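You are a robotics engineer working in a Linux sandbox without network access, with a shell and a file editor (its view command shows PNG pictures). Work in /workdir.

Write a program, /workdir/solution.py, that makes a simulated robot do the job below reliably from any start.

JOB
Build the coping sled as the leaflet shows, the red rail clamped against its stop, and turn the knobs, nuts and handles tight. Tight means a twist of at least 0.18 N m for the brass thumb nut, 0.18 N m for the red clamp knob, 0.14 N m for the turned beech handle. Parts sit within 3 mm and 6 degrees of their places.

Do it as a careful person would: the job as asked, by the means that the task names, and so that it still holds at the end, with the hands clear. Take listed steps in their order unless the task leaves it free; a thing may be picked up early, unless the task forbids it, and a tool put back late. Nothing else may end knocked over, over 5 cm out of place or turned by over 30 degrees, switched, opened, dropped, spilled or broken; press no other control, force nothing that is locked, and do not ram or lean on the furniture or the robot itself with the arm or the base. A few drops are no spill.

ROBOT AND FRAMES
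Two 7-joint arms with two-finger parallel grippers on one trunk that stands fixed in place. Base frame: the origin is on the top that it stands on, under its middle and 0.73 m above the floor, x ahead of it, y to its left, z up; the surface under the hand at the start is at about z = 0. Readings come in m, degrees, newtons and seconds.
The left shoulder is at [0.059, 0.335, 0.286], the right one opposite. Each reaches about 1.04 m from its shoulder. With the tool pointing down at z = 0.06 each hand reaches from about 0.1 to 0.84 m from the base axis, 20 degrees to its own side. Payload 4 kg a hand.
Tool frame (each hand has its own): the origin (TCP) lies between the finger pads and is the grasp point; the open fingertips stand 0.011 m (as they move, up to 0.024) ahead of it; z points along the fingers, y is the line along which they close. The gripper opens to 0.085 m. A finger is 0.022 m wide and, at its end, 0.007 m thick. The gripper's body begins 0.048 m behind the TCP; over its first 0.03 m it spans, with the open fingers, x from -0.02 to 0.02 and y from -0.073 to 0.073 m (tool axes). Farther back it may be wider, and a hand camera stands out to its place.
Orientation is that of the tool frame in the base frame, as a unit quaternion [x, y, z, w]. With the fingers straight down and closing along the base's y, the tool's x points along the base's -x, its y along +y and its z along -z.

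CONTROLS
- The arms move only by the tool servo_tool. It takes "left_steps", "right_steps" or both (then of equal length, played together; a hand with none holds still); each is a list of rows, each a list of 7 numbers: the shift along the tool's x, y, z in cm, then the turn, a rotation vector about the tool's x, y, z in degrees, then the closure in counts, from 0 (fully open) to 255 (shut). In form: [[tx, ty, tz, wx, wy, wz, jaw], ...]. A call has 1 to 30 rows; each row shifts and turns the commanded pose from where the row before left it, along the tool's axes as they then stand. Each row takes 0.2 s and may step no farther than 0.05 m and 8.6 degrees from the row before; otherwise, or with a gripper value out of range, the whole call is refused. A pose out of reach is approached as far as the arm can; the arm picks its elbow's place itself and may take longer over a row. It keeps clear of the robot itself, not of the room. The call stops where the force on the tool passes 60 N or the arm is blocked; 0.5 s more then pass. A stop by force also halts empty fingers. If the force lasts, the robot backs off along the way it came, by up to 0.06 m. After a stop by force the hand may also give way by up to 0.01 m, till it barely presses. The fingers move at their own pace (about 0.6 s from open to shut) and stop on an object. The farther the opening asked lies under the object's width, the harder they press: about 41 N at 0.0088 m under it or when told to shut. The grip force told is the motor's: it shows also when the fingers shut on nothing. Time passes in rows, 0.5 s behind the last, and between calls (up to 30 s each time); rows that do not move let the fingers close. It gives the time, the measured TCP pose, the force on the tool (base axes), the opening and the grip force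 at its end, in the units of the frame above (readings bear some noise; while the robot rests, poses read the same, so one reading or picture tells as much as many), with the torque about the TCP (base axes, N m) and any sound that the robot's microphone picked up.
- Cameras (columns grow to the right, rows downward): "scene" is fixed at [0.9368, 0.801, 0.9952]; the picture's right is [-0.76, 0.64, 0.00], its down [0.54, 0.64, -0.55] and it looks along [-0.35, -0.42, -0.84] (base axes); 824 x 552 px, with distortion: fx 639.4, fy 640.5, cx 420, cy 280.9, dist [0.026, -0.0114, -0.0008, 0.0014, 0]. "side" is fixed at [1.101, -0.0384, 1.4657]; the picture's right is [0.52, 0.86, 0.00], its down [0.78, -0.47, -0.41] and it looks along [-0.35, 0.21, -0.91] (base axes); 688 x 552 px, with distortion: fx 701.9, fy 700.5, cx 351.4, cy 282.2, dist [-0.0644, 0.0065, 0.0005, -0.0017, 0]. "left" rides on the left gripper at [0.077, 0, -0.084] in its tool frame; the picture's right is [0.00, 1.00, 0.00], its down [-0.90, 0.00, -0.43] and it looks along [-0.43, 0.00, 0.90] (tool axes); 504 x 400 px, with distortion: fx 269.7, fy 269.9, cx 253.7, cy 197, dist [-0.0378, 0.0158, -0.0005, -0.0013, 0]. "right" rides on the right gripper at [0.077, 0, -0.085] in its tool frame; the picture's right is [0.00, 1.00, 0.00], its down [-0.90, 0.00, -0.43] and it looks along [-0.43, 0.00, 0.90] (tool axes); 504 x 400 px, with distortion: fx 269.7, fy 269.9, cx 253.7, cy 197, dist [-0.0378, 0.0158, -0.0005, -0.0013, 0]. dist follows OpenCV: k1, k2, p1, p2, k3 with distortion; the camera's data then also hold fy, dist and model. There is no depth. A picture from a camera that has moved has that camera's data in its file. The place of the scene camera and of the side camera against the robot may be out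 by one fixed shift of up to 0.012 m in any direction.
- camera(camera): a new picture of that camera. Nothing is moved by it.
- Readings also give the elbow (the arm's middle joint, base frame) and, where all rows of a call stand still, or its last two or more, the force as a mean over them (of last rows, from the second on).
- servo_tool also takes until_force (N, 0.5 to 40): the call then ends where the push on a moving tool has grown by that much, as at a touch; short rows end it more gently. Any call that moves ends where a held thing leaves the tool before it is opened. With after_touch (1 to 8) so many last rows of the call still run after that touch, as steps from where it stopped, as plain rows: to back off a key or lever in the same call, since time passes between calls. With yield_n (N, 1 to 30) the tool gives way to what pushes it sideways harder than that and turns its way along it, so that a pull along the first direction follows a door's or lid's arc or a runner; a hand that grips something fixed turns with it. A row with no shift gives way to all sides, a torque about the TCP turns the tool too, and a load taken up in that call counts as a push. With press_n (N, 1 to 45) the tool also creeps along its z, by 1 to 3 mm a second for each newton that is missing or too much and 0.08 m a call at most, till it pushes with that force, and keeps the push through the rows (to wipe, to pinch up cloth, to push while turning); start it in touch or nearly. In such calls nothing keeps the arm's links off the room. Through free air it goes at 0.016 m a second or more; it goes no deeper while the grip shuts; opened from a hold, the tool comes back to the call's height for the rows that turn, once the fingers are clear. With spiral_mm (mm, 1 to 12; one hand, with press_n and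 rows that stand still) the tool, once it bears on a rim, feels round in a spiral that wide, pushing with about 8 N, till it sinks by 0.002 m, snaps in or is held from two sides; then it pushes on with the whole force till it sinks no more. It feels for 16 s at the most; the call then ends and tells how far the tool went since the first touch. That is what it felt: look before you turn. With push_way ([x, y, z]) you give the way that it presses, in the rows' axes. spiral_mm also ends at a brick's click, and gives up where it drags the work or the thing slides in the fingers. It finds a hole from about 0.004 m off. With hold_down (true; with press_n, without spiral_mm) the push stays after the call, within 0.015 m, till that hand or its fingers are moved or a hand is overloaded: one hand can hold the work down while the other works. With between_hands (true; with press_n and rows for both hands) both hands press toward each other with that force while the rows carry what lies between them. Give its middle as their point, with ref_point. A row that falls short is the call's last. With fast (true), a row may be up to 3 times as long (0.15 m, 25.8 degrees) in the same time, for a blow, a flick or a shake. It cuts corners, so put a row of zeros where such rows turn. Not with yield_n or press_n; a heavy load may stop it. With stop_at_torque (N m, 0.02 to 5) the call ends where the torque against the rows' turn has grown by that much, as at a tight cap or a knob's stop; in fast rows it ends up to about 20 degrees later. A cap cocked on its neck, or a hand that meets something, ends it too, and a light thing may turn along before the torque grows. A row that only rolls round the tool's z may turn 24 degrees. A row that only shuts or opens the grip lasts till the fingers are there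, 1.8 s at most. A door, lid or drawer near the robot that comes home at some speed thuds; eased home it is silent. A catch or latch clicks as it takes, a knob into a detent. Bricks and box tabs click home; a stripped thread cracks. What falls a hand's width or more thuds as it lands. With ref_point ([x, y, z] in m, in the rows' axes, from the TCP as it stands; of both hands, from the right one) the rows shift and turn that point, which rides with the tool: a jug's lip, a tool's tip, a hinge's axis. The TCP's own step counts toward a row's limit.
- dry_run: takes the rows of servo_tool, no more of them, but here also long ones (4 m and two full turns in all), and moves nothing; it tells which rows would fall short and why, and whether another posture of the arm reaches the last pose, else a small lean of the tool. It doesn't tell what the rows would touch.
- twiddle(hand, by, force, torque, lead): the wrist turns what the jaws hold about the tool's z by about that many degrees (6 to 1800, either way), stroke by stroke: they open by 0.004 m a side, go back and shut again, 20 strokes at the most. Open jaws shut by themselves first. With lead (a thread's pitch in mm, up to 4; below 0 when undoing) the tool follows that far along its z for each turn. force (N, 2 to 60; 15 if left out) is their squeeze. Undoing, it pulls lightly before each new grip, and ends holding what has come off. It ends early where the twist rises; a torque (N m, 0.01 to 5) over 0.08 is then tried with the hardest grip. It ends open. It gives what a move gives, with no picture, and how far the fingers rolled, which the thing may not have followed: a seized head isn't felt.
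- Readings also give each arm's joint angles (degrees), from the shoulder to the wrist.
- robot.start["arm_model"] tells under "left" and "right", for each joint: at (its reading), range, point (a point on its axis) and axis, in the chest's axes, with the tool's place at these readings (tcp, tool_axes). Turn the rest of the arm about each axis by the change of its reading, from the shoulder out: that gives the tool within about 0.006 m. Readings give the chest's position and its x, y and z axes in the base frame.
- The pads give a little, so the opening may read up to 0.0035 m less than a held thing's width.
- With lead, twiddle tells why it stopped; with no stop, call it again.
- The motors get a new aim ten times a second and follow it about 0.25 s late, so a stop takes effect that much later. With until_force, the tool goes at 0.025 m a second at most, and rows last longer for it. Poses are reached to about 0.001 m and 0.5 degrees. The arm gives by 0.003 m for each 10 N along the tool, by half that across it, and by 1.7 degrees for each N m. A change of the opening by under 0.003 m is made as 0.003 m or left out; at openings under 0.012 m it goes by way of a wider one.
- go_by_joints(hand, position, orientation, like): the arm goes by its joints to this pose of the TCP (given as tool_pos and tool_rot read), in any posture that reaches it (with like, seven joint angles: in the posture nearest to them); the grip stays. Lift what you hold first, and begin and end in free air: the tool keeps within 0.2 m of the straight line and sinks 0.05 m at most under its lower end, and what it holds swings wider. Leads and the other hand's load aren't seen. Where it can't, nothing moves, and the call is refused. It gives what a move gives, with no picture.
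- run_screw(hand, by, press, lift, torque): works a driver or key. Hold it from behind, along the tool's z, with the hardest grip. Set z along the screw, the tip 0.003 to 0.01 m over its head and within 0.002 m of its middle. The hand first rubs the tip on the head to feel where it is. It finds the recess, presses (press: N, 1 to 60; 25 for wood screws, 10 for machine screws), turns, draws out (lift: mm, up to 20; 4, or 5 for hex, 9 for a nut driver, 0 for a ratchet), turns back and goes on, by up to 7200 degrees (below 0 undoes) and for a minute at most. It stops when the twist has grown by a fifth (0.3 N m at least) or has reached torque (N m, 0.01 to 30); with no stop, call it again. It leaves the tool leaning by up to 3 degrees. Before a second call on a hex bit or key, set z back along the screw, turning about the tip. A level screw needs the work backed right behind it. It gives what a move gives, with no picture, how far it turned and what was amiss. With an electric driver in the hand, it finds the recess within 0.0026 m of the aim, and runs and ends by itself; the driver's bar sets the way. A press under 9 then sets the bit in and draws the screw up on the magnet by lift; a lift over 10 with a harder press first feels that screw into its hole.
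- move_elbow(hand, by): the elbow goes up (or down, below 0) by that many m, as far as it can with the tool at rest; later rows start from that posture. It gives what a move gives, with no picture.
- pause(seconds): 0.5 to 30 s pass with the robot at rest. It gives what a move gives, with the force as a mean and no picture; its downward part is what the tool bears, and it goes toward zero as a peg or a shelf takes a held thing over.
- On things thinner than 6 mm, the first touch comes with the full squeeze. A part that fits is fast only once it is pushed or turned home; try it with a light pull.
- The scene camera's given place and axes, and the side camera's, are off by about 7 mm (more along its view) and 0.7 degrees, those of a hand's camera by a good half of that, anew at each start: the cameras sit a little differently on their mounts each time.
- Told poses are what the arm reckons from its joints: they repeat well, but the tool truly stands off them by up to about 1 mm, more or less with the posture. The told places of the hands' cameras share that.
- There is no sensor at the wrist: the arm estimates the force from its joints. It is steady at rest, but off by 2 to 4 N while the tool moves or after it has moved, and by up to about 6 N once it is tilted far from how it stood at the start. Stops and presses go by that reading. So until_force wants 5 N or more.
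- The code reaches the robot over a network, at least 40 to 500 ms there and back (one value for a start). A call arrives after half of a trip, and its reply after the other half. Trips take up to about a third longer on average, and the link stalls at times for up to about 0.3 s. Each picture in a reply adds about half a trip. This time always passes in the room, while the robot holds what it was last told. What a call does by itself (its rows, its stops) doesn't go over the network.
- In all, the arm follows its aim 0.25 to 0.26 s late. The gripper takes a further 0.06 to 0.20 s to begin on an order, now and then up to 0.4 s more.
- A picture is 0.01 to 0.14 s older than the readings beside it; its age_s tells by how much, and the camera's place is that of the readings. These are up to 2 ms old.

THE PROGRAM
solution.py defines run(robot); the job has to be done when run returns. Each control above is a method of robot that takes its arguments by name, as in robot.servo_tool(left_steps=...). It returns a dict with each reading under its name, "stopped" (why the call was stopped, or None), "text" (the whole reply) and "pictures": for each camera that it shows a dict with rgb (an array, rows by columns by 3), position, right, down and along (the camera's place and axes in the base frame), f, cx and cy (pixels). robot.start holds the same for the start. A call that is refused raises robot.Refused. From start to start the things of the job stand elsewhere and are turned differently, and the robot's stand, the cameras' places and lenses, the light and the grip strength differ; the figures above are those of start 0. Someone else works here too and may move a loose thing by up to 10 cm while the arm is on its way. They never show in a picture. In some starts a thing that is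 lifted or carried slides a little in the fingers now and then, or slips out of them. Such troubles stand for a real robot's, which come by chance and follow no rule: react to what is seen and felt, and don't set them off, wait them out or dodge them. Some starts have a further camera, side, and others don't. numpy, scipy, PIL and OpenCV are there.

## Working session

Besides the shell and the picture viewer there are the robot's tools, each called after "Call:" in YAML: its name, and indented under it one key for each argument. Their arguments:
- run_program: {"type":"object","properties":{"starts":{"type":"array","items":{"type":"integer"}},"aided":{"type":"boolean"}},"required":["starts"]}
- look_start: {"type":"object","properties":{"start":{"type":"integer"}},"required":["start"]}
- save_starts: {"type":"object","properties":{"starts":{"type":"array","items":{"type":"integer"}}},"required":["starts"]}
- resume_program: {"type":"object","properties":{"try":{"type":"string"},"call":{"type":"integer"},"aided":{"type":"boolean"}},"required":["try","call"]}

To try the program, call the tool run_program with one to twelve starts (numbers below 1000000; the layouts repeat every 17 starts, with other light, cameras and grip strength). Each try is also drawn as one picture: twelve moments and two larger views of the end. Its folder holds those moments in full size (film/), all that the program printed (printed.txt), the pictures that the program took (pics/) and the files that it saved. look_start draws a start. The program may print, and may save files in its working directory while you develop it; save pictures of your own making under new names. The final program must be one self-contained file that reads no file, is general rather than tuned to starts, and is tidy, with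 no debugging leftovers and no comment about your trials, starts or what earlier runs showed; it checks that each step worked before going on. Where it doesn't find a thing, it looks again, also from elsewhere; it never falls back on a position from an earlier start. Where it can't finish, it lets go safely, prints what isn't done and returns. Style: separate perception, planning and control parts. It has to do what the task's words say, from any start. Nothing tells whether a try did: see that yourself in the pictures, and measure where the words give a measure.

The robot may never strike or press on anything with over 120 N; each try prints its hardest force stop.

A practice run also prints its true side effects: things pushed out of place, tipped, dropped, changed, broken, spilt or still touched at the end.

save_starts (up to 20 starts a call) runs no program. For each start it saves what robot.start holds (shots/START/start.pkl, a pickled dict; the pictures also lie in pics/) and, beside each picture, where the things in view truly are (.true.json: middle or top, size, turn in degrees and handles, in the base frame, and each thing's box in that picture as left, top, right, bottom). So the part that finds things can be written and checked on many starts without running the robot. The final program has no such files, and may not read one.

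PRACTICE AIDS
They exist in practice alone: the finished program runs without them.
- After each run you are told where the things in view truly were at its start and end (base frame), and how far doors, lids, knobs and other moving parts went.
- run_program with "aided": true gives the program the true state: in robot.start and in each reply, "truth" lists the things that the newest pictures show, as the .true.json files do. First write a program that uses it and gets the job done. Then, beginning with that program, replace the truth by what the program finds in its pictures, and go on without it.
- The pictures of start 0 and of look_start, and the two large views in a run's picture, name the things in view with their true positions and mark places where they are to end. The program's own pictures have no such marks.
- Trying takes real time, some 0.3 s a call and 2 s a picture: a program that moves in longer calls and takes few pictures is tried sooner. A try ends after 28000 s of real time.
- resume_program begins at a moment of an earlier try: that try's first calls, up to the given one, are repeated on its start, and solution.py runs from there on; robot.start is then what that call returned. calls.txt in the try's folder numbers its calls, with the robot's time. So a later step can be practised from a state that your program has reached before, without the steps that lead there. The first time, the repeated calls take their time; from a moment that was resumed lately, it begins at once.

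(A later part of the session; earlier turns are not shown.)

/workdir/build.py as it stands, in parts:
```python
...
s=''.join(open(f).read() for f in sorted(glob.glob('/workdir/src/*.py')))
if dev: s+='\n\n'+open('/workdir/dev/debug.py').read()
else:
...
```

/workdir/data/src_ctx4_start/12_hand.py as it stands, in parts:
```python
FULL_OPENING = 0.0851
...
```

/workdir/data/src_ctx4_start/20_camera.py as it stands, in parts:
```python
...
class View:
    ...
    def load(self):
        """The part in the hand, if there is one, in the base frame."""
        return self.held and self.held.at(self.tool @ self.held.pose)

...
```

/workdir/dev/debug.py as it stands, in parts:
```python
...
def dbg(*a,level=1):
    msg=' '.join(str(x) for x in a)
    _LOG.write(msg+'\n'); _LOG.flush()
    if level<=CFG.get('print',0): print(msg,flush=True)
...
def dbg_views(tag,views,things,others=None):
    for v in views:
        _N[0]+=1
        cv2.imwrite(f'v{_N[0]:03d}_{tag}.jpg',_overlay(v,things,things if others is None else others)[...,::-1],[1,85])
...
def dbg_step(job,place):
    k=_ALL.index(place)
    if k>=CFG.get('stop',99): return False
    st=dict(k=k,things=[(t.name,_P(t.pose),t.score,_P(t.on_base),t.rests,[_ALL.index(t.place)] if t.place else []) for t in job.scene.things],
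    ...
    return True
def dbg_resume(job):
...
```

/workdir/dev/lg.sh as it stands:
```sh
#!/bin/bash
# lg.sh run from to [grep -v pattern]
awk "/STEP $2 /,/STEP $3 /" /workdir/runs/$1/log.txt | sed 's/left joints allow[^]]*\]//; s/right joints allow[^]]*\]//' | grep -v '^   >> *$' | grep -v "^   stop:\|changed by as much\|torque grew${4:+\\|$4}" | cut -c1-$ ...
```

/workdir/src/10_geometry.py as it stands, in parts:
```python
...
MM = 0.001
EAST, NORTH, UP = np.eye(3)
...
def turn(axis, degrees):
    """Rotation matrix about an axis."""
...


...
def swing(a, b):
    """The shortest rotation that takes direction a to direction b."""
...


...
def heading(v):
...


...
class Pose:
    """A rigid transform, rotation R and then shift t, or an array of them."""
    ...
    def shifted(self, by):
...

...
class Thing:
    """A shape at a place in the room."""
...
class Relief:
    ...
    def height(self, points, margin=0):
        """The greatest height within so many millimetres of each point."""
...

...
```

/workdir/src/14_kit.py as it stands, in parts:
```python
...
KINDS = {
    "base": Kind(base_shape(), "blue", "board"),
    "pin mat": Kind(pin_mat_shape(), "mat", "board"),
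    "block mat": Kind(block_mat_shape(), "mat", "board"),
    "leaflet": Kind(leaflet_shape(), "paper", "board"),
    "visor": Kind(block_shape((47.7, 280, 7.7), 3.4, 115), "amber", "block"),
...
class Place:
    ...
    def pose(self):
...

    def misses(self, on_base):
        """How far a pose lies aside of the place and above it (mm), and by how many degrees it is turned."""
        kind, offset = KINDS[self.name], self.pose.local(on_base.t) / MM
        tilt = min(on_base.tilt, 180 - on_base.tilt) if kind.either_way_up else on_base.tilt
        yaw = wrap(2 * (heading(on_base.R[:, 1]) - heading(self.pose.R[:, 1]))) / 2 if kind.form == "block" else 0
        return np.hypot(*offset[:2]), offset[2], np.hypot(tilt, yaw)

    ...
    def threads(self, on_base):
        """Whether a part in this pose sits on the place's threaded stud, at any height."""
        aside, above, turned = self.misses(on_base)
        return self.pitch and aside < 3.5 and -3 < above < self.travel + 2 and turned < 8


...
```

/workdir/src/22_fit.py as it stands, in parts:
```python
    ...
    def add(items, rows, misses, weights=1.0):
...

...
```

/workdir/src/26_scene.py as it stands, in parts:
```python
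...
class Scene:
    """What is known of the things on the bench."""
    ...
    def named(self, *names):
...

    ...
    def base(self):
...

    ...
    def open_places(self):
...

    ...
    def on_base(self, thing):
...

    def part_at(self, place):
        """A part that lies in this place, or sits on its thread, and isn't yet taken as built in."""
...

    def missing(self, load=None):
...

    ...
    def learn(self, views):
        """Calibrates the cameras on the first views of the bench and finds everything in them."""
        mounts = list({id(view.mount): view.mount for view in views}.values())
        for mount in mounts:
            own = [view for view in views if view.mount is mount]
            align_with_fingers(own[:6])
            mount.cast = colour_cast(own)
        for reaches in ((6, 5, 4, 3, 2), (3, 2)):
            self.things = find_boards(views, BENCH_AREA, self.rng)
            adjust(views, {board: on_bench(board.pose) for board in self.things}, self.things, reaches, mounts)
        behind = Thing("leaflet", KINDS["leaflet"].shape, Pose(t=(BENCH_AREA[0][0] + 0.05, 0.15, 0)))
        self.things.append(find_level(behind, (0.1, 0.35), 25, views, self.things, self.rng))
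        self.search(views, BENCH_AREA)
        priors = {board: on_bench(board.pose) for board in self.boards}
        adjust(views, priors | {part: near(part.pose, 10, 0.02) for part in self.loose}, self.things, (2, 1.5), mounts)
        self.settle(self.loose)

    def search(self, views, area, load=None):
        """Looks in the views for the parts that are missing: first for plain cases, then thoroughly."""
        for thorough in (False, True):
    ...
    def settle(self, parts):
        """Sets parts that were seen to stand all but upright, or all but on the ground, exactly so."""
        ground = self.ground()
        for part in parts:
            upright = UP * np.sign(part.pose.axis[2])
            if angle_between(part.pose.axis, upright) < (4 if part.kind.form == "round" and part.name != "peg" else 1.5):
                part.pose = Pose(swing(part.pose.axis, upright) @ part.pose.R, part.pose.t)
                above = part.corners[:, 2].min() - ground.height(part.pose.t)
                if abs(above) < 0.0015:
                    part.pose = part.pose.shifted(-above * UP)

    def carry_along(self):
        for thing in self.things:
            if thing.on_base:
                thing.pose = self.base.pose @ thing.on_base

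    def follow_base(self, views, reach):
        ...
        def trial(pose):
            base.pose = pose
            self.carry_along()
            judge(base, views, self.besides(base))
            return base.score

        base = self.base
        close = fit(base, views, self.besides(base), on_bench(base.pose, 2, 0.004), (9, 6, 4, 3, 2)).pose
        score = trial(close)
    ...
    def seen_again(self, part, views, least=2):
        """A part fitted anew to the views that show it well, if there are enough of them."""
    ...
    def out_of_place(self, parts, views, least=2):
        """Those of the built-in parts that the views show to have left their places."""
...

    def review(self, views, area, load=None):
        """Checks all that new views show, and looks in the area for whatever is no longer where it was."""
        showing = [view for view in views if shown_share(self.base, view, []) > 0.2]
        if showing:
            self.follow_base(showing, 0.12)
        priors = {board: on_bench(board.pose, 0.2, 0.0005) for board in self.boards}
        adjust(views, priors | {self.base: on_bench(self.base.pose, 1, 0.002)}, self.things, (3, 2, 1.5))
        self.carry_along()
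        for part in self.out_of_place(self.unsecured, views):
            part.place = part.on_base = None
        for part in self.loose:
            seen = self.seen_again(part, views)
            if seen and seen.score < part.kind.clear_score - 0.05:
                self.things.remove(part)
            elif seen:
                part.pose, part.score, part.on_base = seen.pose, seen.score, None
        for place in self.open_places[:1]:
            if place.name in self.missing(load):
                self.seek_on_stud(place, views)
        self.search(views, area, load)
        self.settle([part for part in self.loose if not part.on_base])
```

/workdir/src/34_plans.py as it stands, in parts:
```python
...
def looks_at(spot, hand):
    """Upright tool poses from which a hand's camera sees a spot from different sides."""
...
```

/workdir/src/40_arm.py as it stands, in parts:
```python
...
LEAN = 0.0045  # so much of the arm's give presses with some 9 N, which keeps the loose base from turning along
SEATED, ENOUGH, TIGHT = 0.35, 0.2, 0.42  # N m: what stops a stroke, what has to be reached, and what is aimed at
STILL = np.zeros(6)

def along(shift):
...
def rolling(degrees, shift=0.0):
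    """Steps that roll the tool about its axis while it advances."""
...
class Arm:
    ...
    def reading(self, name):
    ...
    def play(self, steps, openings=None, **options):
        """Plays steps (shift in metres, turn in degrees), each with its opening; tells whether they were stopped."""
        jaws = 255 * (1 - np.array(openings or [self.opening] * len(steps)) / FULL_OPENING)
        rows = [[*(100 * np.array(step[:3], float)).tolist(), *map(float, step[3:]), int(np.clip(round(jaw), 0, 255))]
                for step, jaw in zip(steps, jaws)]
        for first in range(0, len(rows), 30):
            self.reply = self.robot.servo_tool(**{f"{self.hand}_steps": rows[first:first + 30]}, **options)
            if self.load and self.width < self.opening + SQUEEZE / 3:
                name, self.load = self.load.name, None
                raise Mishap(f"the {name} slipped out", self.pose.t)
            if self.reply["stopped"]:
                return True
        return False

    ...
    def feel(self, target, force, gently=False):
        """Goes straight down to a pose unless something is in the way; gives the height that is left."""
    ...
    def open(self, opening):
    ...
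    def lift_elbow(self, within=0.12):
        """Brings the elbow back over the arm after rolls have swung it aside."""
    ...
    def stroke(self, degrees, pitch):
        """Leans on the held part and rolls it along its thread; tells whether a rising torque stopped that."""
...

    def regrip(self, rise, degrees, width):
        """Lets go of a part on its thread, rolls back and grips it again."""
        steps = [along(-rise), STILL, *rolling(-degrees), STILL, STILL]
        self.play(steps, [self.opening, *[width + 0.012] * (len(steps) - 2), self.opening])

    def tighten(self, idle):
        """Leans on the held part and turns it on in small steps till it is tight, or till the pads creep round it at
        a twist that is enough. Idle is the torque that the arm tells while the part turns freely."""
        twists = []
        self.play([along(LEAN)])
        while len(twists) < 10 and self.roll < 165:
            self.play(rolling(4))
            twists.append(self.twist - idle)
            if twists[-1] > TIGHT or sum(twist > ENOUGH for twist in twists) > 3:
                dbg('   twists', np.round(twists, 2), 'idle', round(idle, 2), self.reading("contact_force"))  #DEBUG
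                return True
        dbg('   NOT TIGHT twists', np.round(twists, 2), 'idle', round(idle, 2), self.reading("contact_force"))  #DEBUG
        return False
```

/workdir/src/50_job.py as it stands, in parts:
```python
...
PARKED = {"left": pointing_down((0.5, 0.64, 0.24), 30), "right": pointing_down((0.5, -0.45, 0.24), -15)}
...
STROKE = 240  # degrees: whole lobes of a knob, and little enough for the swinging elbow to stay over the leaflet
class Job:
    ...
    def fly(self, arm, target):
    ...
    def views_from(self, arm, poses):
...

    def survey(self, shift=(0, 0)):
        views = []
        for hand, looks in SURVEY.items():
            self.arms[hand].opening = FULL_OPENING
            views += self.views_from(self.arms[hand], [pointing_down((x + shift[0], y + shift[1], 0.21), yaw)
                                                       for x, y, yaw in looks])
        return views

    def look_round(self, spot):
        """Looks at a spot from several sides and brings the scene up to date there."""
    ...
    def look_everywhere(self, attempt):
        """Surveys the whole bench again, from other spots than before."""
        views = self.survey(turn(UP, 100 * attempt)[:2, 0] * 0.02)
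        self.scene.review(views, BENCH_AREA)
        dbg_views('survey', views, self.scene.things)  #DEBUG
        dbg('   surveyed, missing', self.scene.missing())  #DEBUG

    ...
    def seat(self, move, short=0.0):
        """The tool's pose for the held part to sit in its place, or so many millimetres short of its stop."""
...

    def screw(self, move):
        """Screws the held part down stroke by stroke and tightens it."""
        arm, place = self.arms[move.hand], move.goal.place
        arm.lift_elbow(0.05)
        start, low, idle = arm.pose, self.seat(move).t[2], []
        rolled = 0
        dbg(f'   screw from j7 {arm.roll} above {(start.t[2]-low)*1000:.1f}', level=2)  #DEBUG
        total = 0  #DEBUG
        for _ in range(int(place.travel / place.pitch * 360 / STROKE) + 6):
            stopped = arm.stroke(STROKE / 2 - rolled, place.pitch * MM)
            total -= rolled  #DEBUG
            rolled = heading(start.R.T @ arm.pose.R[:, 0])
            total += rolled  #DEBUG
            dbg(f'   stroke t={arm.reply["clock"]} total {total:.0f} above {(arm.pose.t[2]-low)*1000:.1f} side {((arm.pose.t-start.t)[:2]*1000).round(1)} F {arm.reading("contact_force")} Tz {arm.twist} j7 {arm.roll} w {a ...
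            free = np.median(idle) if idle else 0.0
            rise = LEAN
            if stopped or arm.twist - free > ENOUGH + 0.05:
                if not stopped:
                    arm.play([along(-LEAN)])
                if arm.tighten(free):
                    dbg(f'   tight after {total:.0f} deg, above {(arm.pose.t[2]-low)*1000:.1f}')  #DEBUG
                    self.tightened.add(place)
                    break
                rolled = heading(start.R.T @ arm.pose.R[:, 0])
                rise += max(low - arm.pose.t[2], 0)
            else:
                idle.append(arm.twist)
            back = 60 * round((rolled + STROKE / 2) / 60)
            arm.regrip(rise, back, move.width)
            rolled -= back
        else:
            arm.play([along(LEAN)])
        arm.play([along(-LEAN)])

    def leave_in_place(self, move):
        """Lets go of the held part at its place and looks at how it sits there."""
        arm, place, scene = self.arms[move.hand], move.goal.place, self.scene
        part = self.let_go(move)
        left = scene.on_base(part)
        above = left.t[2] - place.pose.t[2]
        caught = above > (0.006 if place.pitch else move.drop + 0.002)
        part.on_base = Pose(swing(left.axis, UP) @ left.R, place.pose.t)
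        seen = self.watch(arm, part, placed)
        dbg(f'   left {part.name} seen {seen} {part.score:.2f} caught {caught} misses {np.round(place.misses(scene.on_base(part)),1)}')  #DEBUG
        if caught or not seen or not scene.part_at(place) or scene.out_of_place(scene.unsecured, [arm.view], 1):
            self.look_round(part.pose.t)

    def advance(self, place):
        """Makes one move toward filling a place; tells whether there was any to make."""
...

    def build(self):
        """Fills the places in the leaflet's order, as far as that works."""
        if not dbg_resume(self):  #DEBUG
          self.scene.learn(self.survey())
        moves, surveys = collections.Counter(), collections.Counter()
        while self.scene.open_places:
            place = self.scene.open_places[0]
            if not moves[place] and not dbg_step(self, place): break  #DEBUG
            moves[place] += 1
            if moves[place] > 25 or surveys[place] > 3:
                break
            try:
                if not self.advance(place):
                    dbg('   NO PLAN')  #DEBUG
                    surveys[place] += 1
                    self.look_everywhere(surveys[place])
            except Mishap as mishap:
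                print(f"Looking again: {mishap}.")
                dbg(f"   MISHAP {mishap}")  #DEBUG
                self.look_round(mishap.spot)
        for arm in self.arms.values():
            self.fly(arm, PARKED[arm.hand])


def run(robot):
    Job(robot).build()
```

```bash
cd /workdir; python3 - <<'EOF'
import re
def sub(path, old, new, count=1):
    s=open(path).read()
    assert old in s, (path, old)
    open(path,'w').write(s.replace(old,new,count))
A='src/40_arm.py'; J='src/50_job.py'; S='src/26_scene.py'
sub(A,'''SEATED, ENOUGH, TIGHT = 0.35, 0.2, 0.42  # N m: what stops a stroke, what has to be reached, and what is aimed at
''','''SEATED, TIGHT = 0.3, 0.5  # N m: the rise that stops a stroke, and a twist beyond any doubt
DOUBT = 0.1  # N m: how far one reading of the twist is commonly off
''')
sub(A,'''        jaws = 255 * (1 - np.array(openings or [self.opening] * len(steps)) / FULL_OPENING)
        rows = [[*(100 * np.array(step[:3], float)).tolist(), *map(float, step[3:]), int(np.clip(round(jaw), 0, 255))]
                for step, jaw in zip(steps, jaws)]
''','''        jaws = 255 * (1 - np.array(openings or [self.opening] * len(steps)) / FULL_OPENING)
        sums = np.cumsum([STILL, *steps], axis=0) * np.repeat([100, 1], 3)  # rounded as sums, so that nothing adds up
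        rows = [[*step.tolist(), int(np.clip(round(jaw), 0, 255))]
                for step, jaw in zip(np.diff(sums.round(2), axis=0), jaws)]
''')
sub(A,'''                name, self.load = self.load.name, None
''','''                name, self.load, self.opening = self.load.name, None, self.width + 0.008
''')
s=open(A).read()
i=s.index('    def regrip(self')
s=s[:i]+'''    def regrip(self, rise, degrees, width):
        """Lets go of a part on its thread, rolls back and grips it again."""
        steps = [along(-rise), STILL, *rolling(-degrees), STILL, STILL]
        self.play(steps, [width + 0.012] * (len(steps) - 1) + [self.opening])

    def tighten(self, idle):
        """Leans on the held part and turns it on in small steps; tells whether it resisted as a tight part does.
        Idle is the twist that the arm tells without a load. Where the pads slip, many small readings add up."""
        self.play([along(LEAN)])
        evidence = 0.0
        twists = []  #DEBUG
        for _ in range(12):
            self.play(rolling(4))
            evidence += self.twist - idle - DOUBT
            twists.append(self.twist - idle)  #DEBUG
            if self.twist - idle > TIGHT or abs(evidence) > 7 * DOUBT:
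                dbg('   twists', np.round(twists, 2), 'idle', round(idle, 2), self.reading("contact_force"))  #DEBUG
                return self.twist - idle > TIGHT or evidence > 0
        dbg('   NOT TIGHT twists', np.round(twists, 2), 'idle', round(idle, 2), self.reading("contact_force"))  #DEBUG
        return False
'''
open(A,'w').write(s)

s=open(J).read()
i=s.index('    def screw(self'); j=s.index('    def leave_in_place')
s=s[:i]+'''    def screw(self, move):
        """Screws the held part down stroke by stroke, and tightens it once it resists."""
        arm, place = self.arms[move.hand], move.goal.place
        arm.lift_elbow(0.05)
        start, idle, rolled, resists = arm.pose, [arm.twist], 0, False
        low = self.seat(move).t[2]; total = 0  #DEBUG
        dbg(f'   screw from j7 {arm.roll} above {(start.t[2]-low)*1000:.1f}', level=2)  #DEBUG
        for _ in range(int(place.travel / place.pitch * 360 / STROKE) + 8):
            if not resists:
                stopped = arm.stroke(STROKE / 2 - rolled, place.pitch * MM)
                resists = stopped or arm.twist - np.median(idle) > 2 * DOUBT
            elif arm.tighten(np.median(idle)):
                dbg(f'   tight after {total:.0f} deg, above {(arm.pose.t[2]-low)*1000:.1f}')  #DEBUG
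                self.tightened.add(place)
                arm.play([along(-LEAN / 2)])
                return
            else:
                stopped = resists = False
            total -= rolled  #DEBUG
            rolled = heading(start.R.T @ arm.pose.R[:, 0])
            total += rolled  #DEBUG
            dbg(f'   stroke t={arm.reply["clock"]} total {total:.0f} above {(arm.pose.t[2]-low)*1000:.1f} side {((arm.pose.t-start.t)[:2]*1000).round(1)} F {arm.reading("contact_force")} Tz {arm.twist} j7 {arm.roll} w {arm.width} elbow z {arm.reading("elbow")[2]:.2f} stop {stopped}', level=2)  #DEBUG
            back = 60 * round((rolled + STROKE / 2) / 60)
            arm.regrip(0.0015 if stopped else LEAN, back, move.width)  # a stop has taken most of the lean away
            rolled -= back
            idle.append(arm.twist)

'''+s[j:]
i=s.index('    def build(self')
s=s[:i]+'''    def build(self):
        """Finds the kit, then fills the places in the leaflet's order as far as that works."""
        for attempt in range(3):
            if dbg_resume(self): break  #DEBUG
            self.scene.learn(self.survey(attempt))
            dbg('learnt; missing', self.scene.missing())  #DEBUG
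            if not any(KINDS[name].form == "board" for name in self.scene.missing()):
                break
        else:
            return
        moves, surveys = collections.Counter(), collections.Counter()
        while self.scene.open_places:
            place = self.scene.open_places[0]
            if not moves[place] and not dbg_step(self, place): break  #DEBUG
            moves[place] += 1
            if moves[place] > 20 or surveys[place] > 3:
                break
            try:
                if not self.advance(place):
                    dbg('   NO PLAN')  #DEBUG
                    surveys[place] += 1
                    self.look_everywhere(surveys[place])
            except Mishap as mishap:
                print(f"Looking again: {mishap}.")
                dbg(f"   MISHAP {mishap}")  #DEBUG
                self.lift_hands()
                self.look_round(mishap.spot)
        self.inspect()

    def inspect(self):
        """Looks the sled over from several sides and tells of parts that have left their places."""
        arm, built = self.arms["left"], [thing for thing in self.scene.things if thing.place]
        arm.opening = FULL_OPENING
        views = self.views_from(arm, looks_at(self.scene.base.pose.t, arm.hand))
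        self.scene.follow_boards(views)
        dbg_final(self.scene, views, built)  #DEBUG
        for part in self.scene.out_of_place(built, views):
            print(f"Not sure: a {part.name} doesn't show in its place.")

    def lift_hands(self):
        for arm in self.arms.values():
            if arm.pose.t[2] < 0.11:
                self.fly(arm, arm.pose)

    def finish(self):
        """Sets down whatever is still held, takes the hands clear and tells what isn't done."""
        for arm in self.arms.values():
            if arm.load:
                arm.load = None
                arm.feel(arm.pose.shifted(-arm.pose.t[2] * UP), 6)
                arm.open(arm.width + 0.008)
        self.lift_hands()
        for arm in self.arms.values():
            self.fly(arm, PARKED[arm.hand])
        undone = ", ".join(place.name for place in self.scene.open_places)
        print(f"Not built in: {undone}." if undone else "The sled is built.")


def run(robot):
    job = Job(robot)
    try:
        job.build()
    except robot.Refused as refusal:
        print(f"The robot refused a move: {refusal}")
    job.finish()
'''
open(J,'w').write(s)
sub(J,'''    def survey(self, shift=(0, 0)):
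        views = []
''','''    def survey(self, attempt):
        """Views of the whole bench, from other spots at each attempt."""
        views, shift = [], turn(UP, 100 * attempt)[:2, 0] * 0.02 * bool(attempt)
''')
sub(J,'''        """Surveys the whole bench again, from other spots than before."""
        views = self.survey(turn(UP, 100 * attempt)[:2, 0] * 0.02)
''','''        views = self.survey(attempt)
''')
sub(S,'''    def review(self, views, area, load=None):
        """Checks all that new views show, and looks in the area for whatever is no longer where it was."""
        showing''','''    def follow_boards(self, views):
        """Follows the base in new views, and finds where the arm truly stood for each."""
        showing''')
sub(S,'''        self.carry_along()
        for part in self.out_of_place(self.unsecured, views):''','''        self.carry_along()

    def review(self, views, area, load=None):
        """Checks all that new views show, and looks in the area for whatever is no longer where it was."""
        self.follow_boards(views)
        for part in self.out_of_place(self.unsecured, views):''')
sub(S,'''        """Sets parts that were seen to stand all but upright, or all but on the ground, exactly so."""
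        ground = self.ground()
        for part in parts:
''','''        """Sets parts that were seen to stand all but upright, on the ground or on a thread, exactly so."""
        ground = self.ground()
        for part in parts:
            for place in self.open_places[:1]:
                seen = self.on_base(part) if part.name == place.name and self.named("base") else None
                if seen and place.threads(seen):
                    part.pose = self.base.pose @ place.upright(seen, seen.t[2])
''')
sub('src/14_kit.py','''    def misses(self, on_base):''','''    def upright(self, on_base, height):
        """A pose near this one that stands upright over the place, at a height."""
        return Pose(swing(on_base.axis, UP) @ on_base.R, np.r_[self.pose.t[:2], height])

    def misses(self, on_base):''')
sub('src/14_kit.py','aside < 3.5 and -3 < above < self.travel + 2 and turned < 8','aside < 5 and -3 < above < self.travel + 2 and turned < 10')
sub(J,'part.on_base = Pose(swing(left.axis, UP) @ left.R, place.pose.t)','part.on_base = place.upright(left, place.pose.t[2])')
s=open('dev/debug.py').read()
s+='''

def dbg_final(scene,views,built):
    dbg_views('final',views,scene.things)
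    for p in built:
        s=scene.seen_again(p,views)
        dbg('   final',p.name,'kept',np.round(p.place.misses(p.on_base),1),'seen',s and (round(s.score,2),np.round(p.place.misses(scene.on_base(s)),1)))
'''
open('dev/debug.py','w').write(s)
EOF
sed -n 1,80p src/10_geometry.py | grep -n "class Pose" -A45 | head -70
```

```text
48:class Pose:
49-    """A rigid transform, rotation R and then shift t, or an array of them."""
50-
51-    def __init__(self, R=np.eye(3), t=(0, 0, 0)):
52-        self.R, self.t = np.asarray(R, float), np.asarray(t, float)
53-
54-    def __matmul__(self, other):
55-        return Pose(self.R @ other.R, rotate(self.R, other.t) + self.t)
56-
57-    def __getitem__(self, index):
58-        return Pose(self.R[index], self.t[index])
59-
60-    def __call__(self, points):
61-        return np.asarray(points) @ self.R.T + self.t
62-
63-    def local(self, points):
64-        return (np.asarray(points) - self.t) @ self.R
65-
66-    def inverse(self):
67-        back = self.R.swapaxes(-1, -2)
68-        return Pose(back, -rotate(back, self.t))
69-
70-    def shifted(self, by):
71-        return Pose(self.R, self.t + by)
72-
73-    def turned(self, axis, degrees):
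74-        """Turned about one of its own axes."""
75-        return Pose(self.R @ turn(axis, degrees), self.t)
76-
77-    def nudged(self, step):
78-        """Turned about its own origin by step[:3] (radians) and shifted by step[3:], both in the outer frame."""
79-        return Pose(Rotation.from_rotvec(step[..., :3]).as_matrix() @ self.R, self.t + step[..., 3:])
80-
```

```bash
cd /workdir; python3 - <<'EOF'
def sub(path, old, new, count=1):
    s=open(path).read()
    assert old in s, (path, old)
    open(path,'w').write(s.replace(old,new,count))
S='src/26_scene.py'; J='src/50_job.py'
sub(S,'''            for place in self.open_places[:1]:
                seen = self.on_base(part) if part.name == place.name and self.named("base") else None
                if seen and place.threads(seen):
                    part.pose = self.base.pose @ place.upright(seen, seen.t[2])
''','')
sub(S,'''                    part.pose = part.pose.shifted(-above * UP)
''','''                    part.pose = part.pose.shifted(-above * UP)
        for place in self.open_places[:1]:
            part = self.part_at(place)
            if place.pitch and part in parts:
                part.pose = self.base.pose @ place.upright(self.on_base(part), part.pose.t[2])
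''')
sub(S,'''        """Calibrates the cameras on the first views of the bench and finds everything in them."""
''','''        """Calibrates the cameras on the first views of the bench and finds everything in them.
        Tells whether the base and the mats were there."""
''')
sub(S,'''        behind = Thing("leaflet"''','''        if len(self.boards) < 3:
            return False
        behind = Thing("leaflet"''')
sub(S,'''        self.settle(self.loose)

    def search''','''        self.settle(self.loose)
        return True

    def search''')
sub(J,'''        for attempt in range(3):
            if dbg_resume(self): break  #DEBUG
            self.scene.learn(self.survey(attempt))
            dbg('learnt; missing', self.scene.missing())  #DEBUG
            if not any(KINDS[name].form == "board" for name in self.scene.missing()):
                break
        else:
            return
''','''        if not any(self.scene.learn(self.survey(attempt)) for attempt in range(3)):
            return
        dbg('learnt; missing', self.scene.missing())  #DEBUG
''')
s=open('dev/debug.py').read()
s+='''
_survey=Job.survey; _learn=Scene.learn
def _s(job,attempt):
    if not job.scene.things and dbg_resume(job): return None
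    return _survey(job,attempt)
Job.survey=_s
Scene.learn=lambda scene,views: True if views is None else _learn(scene,views)
'''
open('dev/debug.py','w').write(s)
EOF
grep -n "class Thing" -B1 -A22 src/10_geometry.py; echo '{"print":0,"stop":99}' > dev/cfg.json; python3 build.py dev; python3 -c "import ast;ast.parse(open('solution.py').read())"
```

```text
280-@dataclass(eq=False)
281:class Thing:
282-    """A shape at a place in the room."""
283-    name: str
284-    shape: Shape
285-    pose: Pose
286-    score: float = 0.0  # how well it fitted the pictures
287-    on_base: Pose = None  # its pose in the frame of the sled's base, while it moves along with that
288-    place: "Place" = None  # once it is built in
289-    rests: int = 0  # how often it has been set down to be taken anew
290-
291-    def at(self, pose):
292-        return replace(self, pose=pose)
293-
294-    @property
295-    def kind(self):
296-        return KINDS[self.name]
297-
298-    def distance(self, points):
299-        return self.shape.distance(self.pose.local(points))
300-
301-    @property
302-    def corners(self):
303-        return self.pose(self.shape.corners)
2318 lines
```

Call:
run_program:
  starts: [2,3,4,1]

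```text
start 2: the program ran to its end; ended at 1522 s after 931 calls; force stops 0; side effects: none; picture: runs/016_start2/film.png
truly, at the start (base frame, m): sled base middle [0.547, 0.17, 0.037], turned 172.0 degrees; amber visor middle [0.547, -0.238, 0.023], turned 177.0 degrees; red trial rail middle [0.487, -0.158, 0.02], turned 87.0 degrees; pine backer block middle [0.693, -0.137, 0.02], turned 116.0 degrees; clamp bar middle [0.443, 0.365, 0.015], turned 5.0 degrees; walnut fence block middle [0.689, -0.043, 0.015], turned -4.0 degrees; yellow locking peg middle [0.486, -0.084, 0.031], turned -34.0 degrees; black collar middle [0.6, 0.375, 0.014], turned -48.0 degrees; visor pillar middle [0.558, 0.411, 0.029], turned -172.0 degrees; nylon washer middle [0.663, 0.455, 0.02], turned 92.0 degrees; walnut fence block middle [0.409, -0.046, 0.015], turned 172.0 degrees; yellow locking peg middle [0.601, -0.119, 0.031], turned 91.0 degrees; black collar middle [0.715, 0.451, 0.005], turned 3.0 degrees; visor pillar middle [0.554, 0.521, 0.029], turned -107.0 degrees; nylon washer middle [0.603, 0.453, 0.02], turned 92.0 degrees; brass thumb nut middle [0.661, 0.515, 0.017], turned 92.0 degrees
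truly, at the end (base frame, m): sled base middle [0.548, 0.171, 0.037], turned 172.0 degrees; amber visor middle [0.551, -0.235, 0.023], turned 175.0 degrees; red trial rail middle [0.545, 0.16, 0.024], turned -9.0 degrees; pine backer block middle [0.504, 0.134, 0.024], turned 172.0 degrees; clamp bar middle [0.552, 0.191, 0.041], turned -8.0 degrees; walnut fence block middle [0.516, 0.217, 0.019], turned -9.0 degrees; yellow locking peg middle [0.507, 0.155, 0.027], turned -15.0 degrees; black collar middle [0.589, 0.185, 0.03], turned -133.0 degrees; visor pillar middle [0.425, 0.122, 0.033], turned 163.0 degrees; nylon washer middle [0.663, 0.455, 0.02], turned 92.0 degrees; walnut fence block middle [0.592, 0.206, 0.019], turned 172.0 degrees; yellow locking peg middle [0.501, 0.113, 0.027], turned 73.0 degrees; black collar middle [0.513, 0.196, 0.03], turned -15.0 degrees; visor pillar middle [0.653, 0.089, 0.033], turned -155.0 degrees; nylon washer middle [0.603, 0.453, 0.02], turned 92.0 degrees; brass thumb nut middle [0.661, 0.515, 0.017], turned 92.0 degrees
Not sure: a fence doesn't show in its place.
Not sure: a rail doesn't show in its place.
Not built in: visor, washer, washer, nut, nut, handle, handle.

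start 3: the program ran to its end; ended at 2017 s after 946 calls; force stops 0; side effects: none; picture: runs/016_start3/film.png
truly, at the start (base frame, m): sled base middle [0.57, 0.19, 0.037], turned -16.0 degrees; amber visor middle [0.571, -0.243, 0.023], turned -178.0 degrees; red trial rail middle [0.503, -0.169, 0.02], turned 92.0 degrees; pine backer block middle [0.667, -0.162, 0.02], turned 92.0 degrees; clamp bar middle [0.451, 0.379, 0.015], turned -179.0 degrees; walnut fence block middle [0.677, -0.01, 0.012], turned -86.0 degrees; yellow locking peg middle [0.402, -0.065, 0.022], turned -174.0 degrees; black collar middle [0.496, 0.451, 0.014], turned -49.0 degrees; visor pillar middle [0.409, 0.417, 0.029], turned 136.0 degrees; nylon washer middle [0.656, 0.444, 0.02], turned 91.0 degrees; walnut fence block middle [0.545, -0.054, 0.015], turned -160.0 degrees; yellow locking peg middle [0.593, 0.064, 0.007], turned -178.0 degrees; black collar middle [0.555, 0.415, 0.014], turned 172.0 degrees; visor pillar middle [0.447, 0.42, 0.029], turned -31.0 degrees; nylon washer middle [0.596, 0.444, 0.02], turned 91.0 degrees; brass thumb nut middle [0.663, 0.49, 0.017], turned 135.0 degrees
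truly, at the end (base frame, m): sled base middle [0.571, 0.19, 0.037], turned -17.0 degrees; amber visor middle [0.579, 0.206, 0.078], turned 131.0 degrees; red trial rail middle [0.573, 0.196, 0.024], turned 163.0 degrees; pine backer block middle [0.619, 0.221, 0.024], turned -17.0 degrees; clamp bar middle [0.566, 0.171, 0.041], turned 164.0 degrees; walnut fence block middle [0.597, 0.14, 0.019], turned -17.0 degrees; yellow locking peg middle [0.614, 0.201, 0.027], turned -151.0 degrees; black collar middle [0.602, 0.16, 0.03], turned -103.0 degrees; visor pillar middle [0.48, 0.286, 0.033], turned 113.0 degrees; nylon washer middle [0.656, 0.444, 0.02], turned 91.0 degrees; walnut fence block middle [0.522, 0.162, 0.019], turned 163.0 degrees; yellow locking peg middle [0.626, 0.241, 0.027], turned -116.0 degrees; black collar middle [0.529, 0.182, 0.03], turned 141.0 degrees; visor pillar middle [0.7, 0.221, 0.033], turned 5.0 degrees; nylon washer middle [0.596, 0.444, 0.02], turned 91.0 degrees; brass thumb nut middle [0.663, 0.49, 0.017], turned 135.0 degrees
Looking again: the visor slipped out.
Looking again: the visor slipped out.
Not sure: a knob doesn't show in its place.
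Not built in: visor, washer, washer, nut, nut, handle, handle.

start 4: the program ran to its end; ended at 1391 s after 745 calls; force stops 0; side effects: none; picture: runs/016_start4/film.png
truly, at the start (base frame, m): sled base middle [0.49, 0.174, 0.037], turned 93.0 degrees; amber visor middle [0.546, -0.215, 0.023], turned 180.0 degrees; red trial rail middle [0.481, -0.138, 0.02], turned 90.0 degrees; pine backer block middle [0.656, -0.158, 0.02], turned -89.0 degrees; clamp bar middle [0.464, 0.411, 0.015], turned -167.0 degrees; walnut fence block middle [0.692, -0.084, 0.015], turned 70.0 degrees; yellow locking peg middle [0.479, -0.062, 0.031], turned -8.0 degrees; black collar middle [0.548, 0.519, 0.014], turned -97.0 degrees; visor pillar middle [0.416, 0.509, 0.029], turned 30.0 degrees; nylon washer middle [0.677, 0.48, 0.02], turned 86.0 degrees; walnut fence block middle [0.542, -0.05, 0.015], turned 90.0 degrees; yellow locking peg middle [0.683, 0.003, 0.031], turned -165.0 degrees; black collar middle [0.575, 0.423, 0.014], turned -129.0 degrees; visor pillar middle [0.417, 0.559, 0.029], turned 145.0 degrees; nylon washer middle [0.617, 0.484, 0.02], turned 86.0 degrees; brass thumb nut middle [0.697, 0.54, 0.017], turned 69.0 degrees
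truly, at the end (base frame, m): sled base middle [0.493, 0.178, 0.037], turned 93.0 degrees; amber visor middle [0.427, 0.175, 0.057], turned -87.0 degrees; red trial rail middle [0.486, 0.178, 0.024], turned 92.0 degrees; pine backer block middle [0.448, 0.214, 0.024], turned -88.0 degrees; clamp bar middle [0.513, 0.178, 0.041], turned 93.0 degrees; walnut fence block middle [0.532, 0.218, 0.019], turned 92.0 degrees; yellow locking peg middle [0.469, 0.215, 0.027], turned -42.0 degrees; black collar middle [0.511, 0.217, 0.03], turned -4.0 degrees; visor pillar middle [0.422, 0.29, 0.033], turned -6.0 degrees; nylon washer middle [0.433, 0.059, 0.063], turned 27.0 degrees; walnut fence block middle [0.536, 0.141, 0.019], turned 93.0 degrees; yellow locking peg middle [0.427, 0.213, 0.027], turned -124.0 degrees; black collar middle [0.514, 0.141, 0.03], turned 154.0 degrees; visor pillar middle [0.433, 0.06, 0.033], turned 71.0 degrees; nylon washer middle [0.422, 0.29, 0.063], turned 59.0 degrees; brass thumb nut middle [0.421, 0.289, 0.074], turned 17.0 degrees
Looking again: the handle or the base isn't where it was.
The sled is built.

start 1: the program ran to its end; ended at 1536 s after 738 calls; force stops 0; side effects: none; picture: runs/016_start1/film.png
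truly, at the start (base frame, m): sled base middle [0.51, 0.187, 0.037], turned 91.0 degrees; amber visor middle [0.542, -0.235, 0.023], turned 179.0 degrees; red trial rail middle [0.479, -0.156, 0.02], turned 89.0 degrees; pine backer block middle [0.661, -0.169, 0.02], turned -78.0 degrees; clamp bar middle [0.465, 0.387, 0.015], turned -180.0 degrees; walnut fence block middle [0.685, -0.089, 0.015], turned -66.0 degrees; yellow locking peg middle [0.386, -0.11, 0.012], turned -88.0 degrees; black collar middle [0.711, 0.566, 0.011], turned -89.0 degrees; visor pillar middle [0.594, 0.397, 0.029], turned -33.0 degrees; nylon washer middle [0.67, 0.45, 0.02], turned 90.0 degrees; walnut fence block middle [0.557, -0.034, 0.015], turned -1.0 degrees; yellow locking peg middle [0.481, -0.055, 0.031], turned 98.0 degrees; black collar middle [0.502, 0.549, 0.014], turned -169.0 degrees; visor pillar middle [0.552, 0.395, 0.029], turned -64.0 degrees; nylon washer middle [0.61, 0.45, 0.02], turned 90.0 degrees; brass thumb nut middle [0.715, 0.477, 0.01], turned -169.0 degrees
truly, at the end (base frame, m): sled base middle [0.507, 0.188, 0.037], turned 91.0 degrees; amber visor middle [0.442, 0.187, 0.057], turned -89.0 degrees; red trial rail middle [0.501, 0.187, 0.024], turned 91.0 degrees; pine backer block middle [0.464, 0.226, 0.024], turned -90.0 degrees; clamp bar middle [0.527, 0.189, 0.041], turned 91.0 degrees; walnut fence block middle [0.548, 0.227, 0.019], turned -89.0 degrees; yellow locking peg middle [0.443, 0.225, 0.027], turned 81.0 degrees; black collar middle [0.527, 0.226, 0.03], turned 131.0 degrees; visor pillar middle [0.44, 0.301, 0.033], turned -38.0 degrees; nylon washer middle [0.443, 0.072, 0.063], turned 47.0 degrees; walnut fence block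 middle [0.549, 0.149, 0.019], turned 91.0 degrees; yellow locking peg middle [0.485, 0.226, 0.027], turned 147.0 degrees; black collar middle [0.528, 0.15, 0.03], turned 47.0 degrees; visor pillar middle [0.443, 0.072, 0.033], turned -98.0 degrees; nylon washer middle [0.439, 0.301, 0.063], turned 83.0 degrees; brass thumb nut middle [0.439, 0.302, 0.074], turned -128.0 degrees
Looking again: the handle or the base isn't where it was.
Not sure: a fence doesn't show in its place.
The sled is built.
```

```bash
cd /workdir; W=200 dev/lg.sh 016_start2 13 99 "fly" | head -60; echo; grep -A25 final runs/016_start2/log.txt | head -20
```

```text
STEP 13 visor clock 787.5 real 1738 cpu 72
  t=788 move visor [ 0.547 -0.239  0.023] tilt 0 sc 0.78 right c0.3 tilts 0/0 w48 gaps 8/4 drop 0 -> place
   w063 base 0.67 [ 0.  0. -0.] [-0. -0. -0.] slack [-0.1 -1.   0. ] | visor 0.71 [-0.3 -0.3 -0. ] [-0.3 -0.  -0.1]
   gripped w 48.0/47.7 F 24.8 off [-0.2 -0.4  0.1]
   w064 base 0.25 [0.3 0.2 0. ] [ 0.   0.  -0.1] slack [-0.1 -0.8 -0. ] | held 0.65 [-0.  -0.  -0.1] [ 0.  -0.2  0.1]
   looked round [0.548 0.171 0.   ] missing {}
   w066 base 0.24 [ 0.4 -0.2 -0. ] [ 0.   0.  -0.1] slack [-0.5 -1.  -0.1] | held 0.62 [ 0.  -0.  -0.1] [0. 0. 0.]
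   w067 base 0.24 [ 0.  0. -0.] [-0. -0.  0.] slack [ 0.1 -0.8 -0.1] | held 0.57 [ 0. -0.  0.] [0.  0.2 0.1]
   w068 base 0.24 [0. 0. 0.] [0. 0. 0.] slack [ 0.2 -0.9 -0.1] | visor 0.69 [-0.1  0.2 -0. ] [-0.1 -0.  -0.1]
  t=828 move visor [ 0.547 -0.239  0.023] tilt 0 sc 0.69 right c0.3 tilts 0/0 w48 gaps 8/4 drop 0 -> place
   w069 base 0.24 [0. 0. 0.] [0. 0. 0.] slack [ 0.1 -1.1 -0.1] | visor 0.69 [-0.2  0.1 -0. ] [-0.  -0.2 -0. ]
   gripped w 48.0/47.7 F 24.7 off [0.3 0.6 0.5]
   w070 base 0.28 [-0.1  0.3  0. ] [-0.  0. -0.] slack [-0.5 -1.1 -0.3] | held 0.67 [-0. -0. -0.] [ 0.  -0.1 -0.1]
   looked round [0.548 0.17  0.   ] missing {}
   w072 base 0.27 [ 0.4  0.  -0. ] [ 0.   0.  -0.1] slack [-0.3 -0.9 -0. ] | held 0.66 [-0. -0. -0.] [ 0. -0. -0.]
   w073 base 0.27 [ 0.  0. -0.] [-0. -0.  0.] slack [-0.  -0.9  0.1] | held 0.56 [ 0.  -0.   0.1] [0.  0.1 0. ]
   w074 base 0.27 [0. 0. 0.] [0. 0. 0.] slack [-0.2 -0.9  0. ] | visor 0.69 [ 0.4 -0.1 -0. ] [-0.1 -0.2 -0.1]
  t=863 move visor [ 0.547 -0.239  0.023] tilt 0 sc 0.69 right c0.3 tilts 0/0 w48 gaps 8/4 drop 0 -> place
   w075 base 0.27 [0. 0. 0.] [0. 0. 0.] slack [-0.1 -1.   0.1] | visor 0.68 [-0.2 -0.1 -0. ] [-0.2 -0.3  0. ]
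   gripped w 48.0/47.7 F 24.9 off [0.4 0.2 0.1]
   w076 base 0.24 [-0.2  0.1  0. ] [0. 0. 0.] slack [-0.4 -0.8 -0. ] | held 0.67 [-0.  -0.1 -0.7] [ 0.  -0.1 -0.4]
   looked round [0.548 0.17  0.   ] missing {}
   w078 base 0.23 [ 0.7  0.2 -0. ] [ 0.   0.  -0.1] slack [-0.3 -0.7  0.1] | held 0.67 [0. 0. 0.] [-0.  -0.1 -0. ]
   w079 base 0.23 [ 0.  0. -0.] [-0. -0.  0.] slack [ 0.2 -0.8 -0.1] | held 0.56 [-0.  -0.   0.1] [-0.  0.  0.]
   w080 base 0.23 [0. 0. 0.] [0. 0. 0.] slack [ 0.1 -0.6 -0.1] | visor 0.70 [ 0.2  0.3 -0. ] [-0.1 -0.2 -0.6]
  t=897 move visor [ 0.547 -0.239  0.023] tilt 0 sc 0.70 right c0.3 tilts 0/0 w48 gaps 8/4 drop 0 -> place
   w081 base 0.23 [0. 0. 0.] [0. 0. 0.] slack [ 0.1 -0.7  0.1] | visor 0.68 [-0.2 -0.1 -0. ] [-0.1 -0.2 -0. ]
   gripped w 48.0/47.7 F 24.5 off [-0.3 -0.3  0.1]
   w082 base 0.26 [-0.3 -0.  -0. ] [-0.  0. -0.] slack [-0.3 -1.1  0.1] | held 0.65 [ 0.  -0.1 -0.1] [ 0.   0.2 -0.1]
   looked round [ 0.548  0.17  -0.   ] missing {}
   w084 base 0.24 [ 0.5  0.3 -0. ] [ 0.   0.  -0.1] slack [-0.3 -0.6  0.3] | held 0.66 [-0.  -0.  -0.1] [ 0. -0. -0.]
   w085 base 0.24 [ 0.  0. -0.] [-0. -0.  0.] slack [ 0.3 -0.7  0.1] | held 0.58 [ 0. -0.  0.] [0.  0.1 0. ]
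   w086 base 0.24 [0. 0. 0.] [0. 0. 0.] slack [ 0.4 -0.9 -0.1] | visor 0.69 [ 0.   0.7 -0. ] [-0.1 -0.2 -0.2]
  t=933 move visor [ 0.548 -0.238  0.022] tilt 0 sc 0.69 right c0.3 tilts 0/0 w48 gaps 8/4 drop 0 -> place
   w087 base 0.24 [0. 0. 0.] [0. 0. 0.] slack [ 0.1 -1.  -0. ] | visor 0.69 [-0.1  0.1 -0. ] [-0.2 -0.1  0. ]
   gripped w 48.0/47.7 F 24.6 off [-0.5  0.4 -0.7]
   w088 base 0.22 [-0.9  0.1 -0. ] [-0.  0. -0.] slack [-0.7 -0.6  0.3] | held 0.63 [-0.  -0.  -0.1] [ 0.   0.3 -0.2]
   looked round [ 0.547  0.171 -0.   ] missing {}
   w090 base 0.19 [0.3 1.  0. ] [ 0.   0.  -0.1] slack [-0.2 -0.8  0.5] | held 0.67 [ 0.   0.  -0.1] [ 0.  -0.1 -0. ]
   w091 base 0.19 [ 0.  0. -0.] [-0. -0. -0.] slack [ 0.1 -1.  -0. ] | held 0.55 [-0. -0.  0.] [0.  0.1 0. ]
   w092 base 0.19 [0. 0. 0.] [0. 0. 0.] slack [ 0.  -1.   0.1] | visor 0.69 [-0.3  0.7 -0. ] [-0.1 -0.3  0.1]
  t=967 move visor [ 0.547 -0.237  0.022] tilt 0 sc 0.69 right c0.3 tilts 0/0 w48 gaps 8/4 drop 0 -> place
   w093 base 0.19 [0. 0. 0.] [0. 0. 0.] slack [-0.2 -0.7  0.1] | visor 0.70 [ 0.1  0.  -0. ] [-0.1 -0.1 -0. ]
   gripped w 48.0/47.7 F 24.8 off [ 0.2 -0.5 -0.3]
   w094 base 0.25 [-0.4 -0.4  0. ] [0.  0.  0.1] slack [-0.3 -1.   0. ] | held 0.57 [ 0.  -0.  -0.1] [0.  0.1 0.1]
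   looked round [0.548 0.17  0.   ] missing {}
   w096 base 0.27 [ 0.4  0.1 -0. ] [ 0.   0.  -0.1] slack [-0.4 -0.7 -0.1] | held 0.62 [-0.   0.  -0.1] [ 0.  -0.1 -0. ]
   w097 base 0.27 [ 0.  0. -0.] [-0. -0. -0.] slack [ 0.2 -1.  -0.1] | held 0.56 [ 0. -0. -0.] [0.  0.1 0. ]
   w098 base 0.27 [0. 0. 0.] [0. 0. 0.] slack [ 0.2 -0.9  0.1] | visor 0.68 [-0.3 -0.1 -0. ] [-0.2 -0.2  0.3]
  t=1002 move visor [ 0.547 -0.237  0.022] tilt 0 sc 0.68 right c0.3 tilts 0/0 w48 gaps 8/4 drop 0 -> place
   w099 base 0.27 [0. 0. 0.] [0. 0. 0.] slack [ 0.2 -0.9  0.1] | visor 0.69 [-0.2  0.  -0. ] [-0.1 -0.3 -0. ]
   gripped w 48.0/47.7 F 24.9 off [0.  0.2 0.3]
   w100 base 0.30 [0.  0.1 0. ] [0. 0. 0.] slack [-0.1 -0.7  0.2] | held 0.59 [ 0.  -0.  -0.1] [0.  0.  0.1]
   looked round [0.548 0.171 0.   ] missing {}
   w102 base 0.29 [ 0.1  0.  -0. ] [ 0.  0. -0.] slack [-0.5 -1.1  0.1] | held 0.61 [-0.  -0.  -0.1] [ 0. -0.  0.]
   w103 base 0.29 [ 0.  0. -0.] [-0. -0. -0.] slack [ 0.2 -1.1 -0.3] | held 0.57 [ 0. -0. -0.] [0.  0.2 0.1]
   w104 base 0.29 [0. 0. 0.] [0. 0. 0.] slack [ 0.1 -0.9 -0. ] | visor 0.70 [ 0.2  0.5 -0. ] [-0.1 -0.3 -0.3]
  t=1036 move visor [ 0.547 -0.237  0.022] tilt 0 sc 0.70 right c0.3 tilts 0/0 w48 gaps 8/4 drop 0 -> place
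   w105 base 0.29 [0. 0. 0.] [0. 0. 0.] slack [-0.  -0.9  0.1] | visor 0.68 [ 0.1 -0.  -0. ] [-0.  -0.2 -0. ]
   gripped w 48.0/47.7 F 25.0 off [-0.1  0.   0.3]

   final fence kept [ 0.7 -0.2  0.4] seen (np.float64(0.72), array([0.6, 0.2, 3.8]))
   final fence kept [0.2 0.1 0.6] seen (np.float64(0.72), array([ 0.5, -0. ,  1.3]))
   final backer kept [ 0.3 -0.6  0.4] seen (np.float64(0.87), array([0.2, 0. , 0.8]))
   final rail kept [0.2 0.1 0. ] seen (np.float64(0.56), array([2.3, 1.7, 1.5]))
   final peg kept [0.2 0.1 0.2] seen (np.float64(0.66), array([0.9, 0. , 1.4]))
   final peg kept [ 0.1 -0.   0.4] seen (np.float64(0.65), array([0.5, 0. , 1.2]))
   final collar kept [ 0.5 -0.1  0. ] seen None
   final collar kept [ 0.7 -0.2  0.1] seen None
   final bar kept [ 0.4 -0.4  0.3] seen (np.float64(0.78), array([ 1. , -0.2,  0.7]))
   final knob kept [0.3 0.5 0.8] seen (np.float64(0.71), array([0.2, 0.3, 0.9]))
   final knob kept [ 0.1 -0.2  0.9] seen (np.float64(0.74), array([0.1, 0.1, 1.3]))
   final pillar kept [ 0.4 -0.3  0.3] seen (np.float64(0.68), array([0.7, 0. , 0.3]))
   final pillar kept [ 0.6 -0.   0.3] seen (np.float64(0.7), array([ 0.2, -0. ,  0.5]))
   fly left rows 16 z 0.240 miss 1.9 0.2 j [72. -6. 74. 10.]
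   fly right rows 2 z 0.241 miss 1.3 0.2 j [90. -8. 68.  8.]
```

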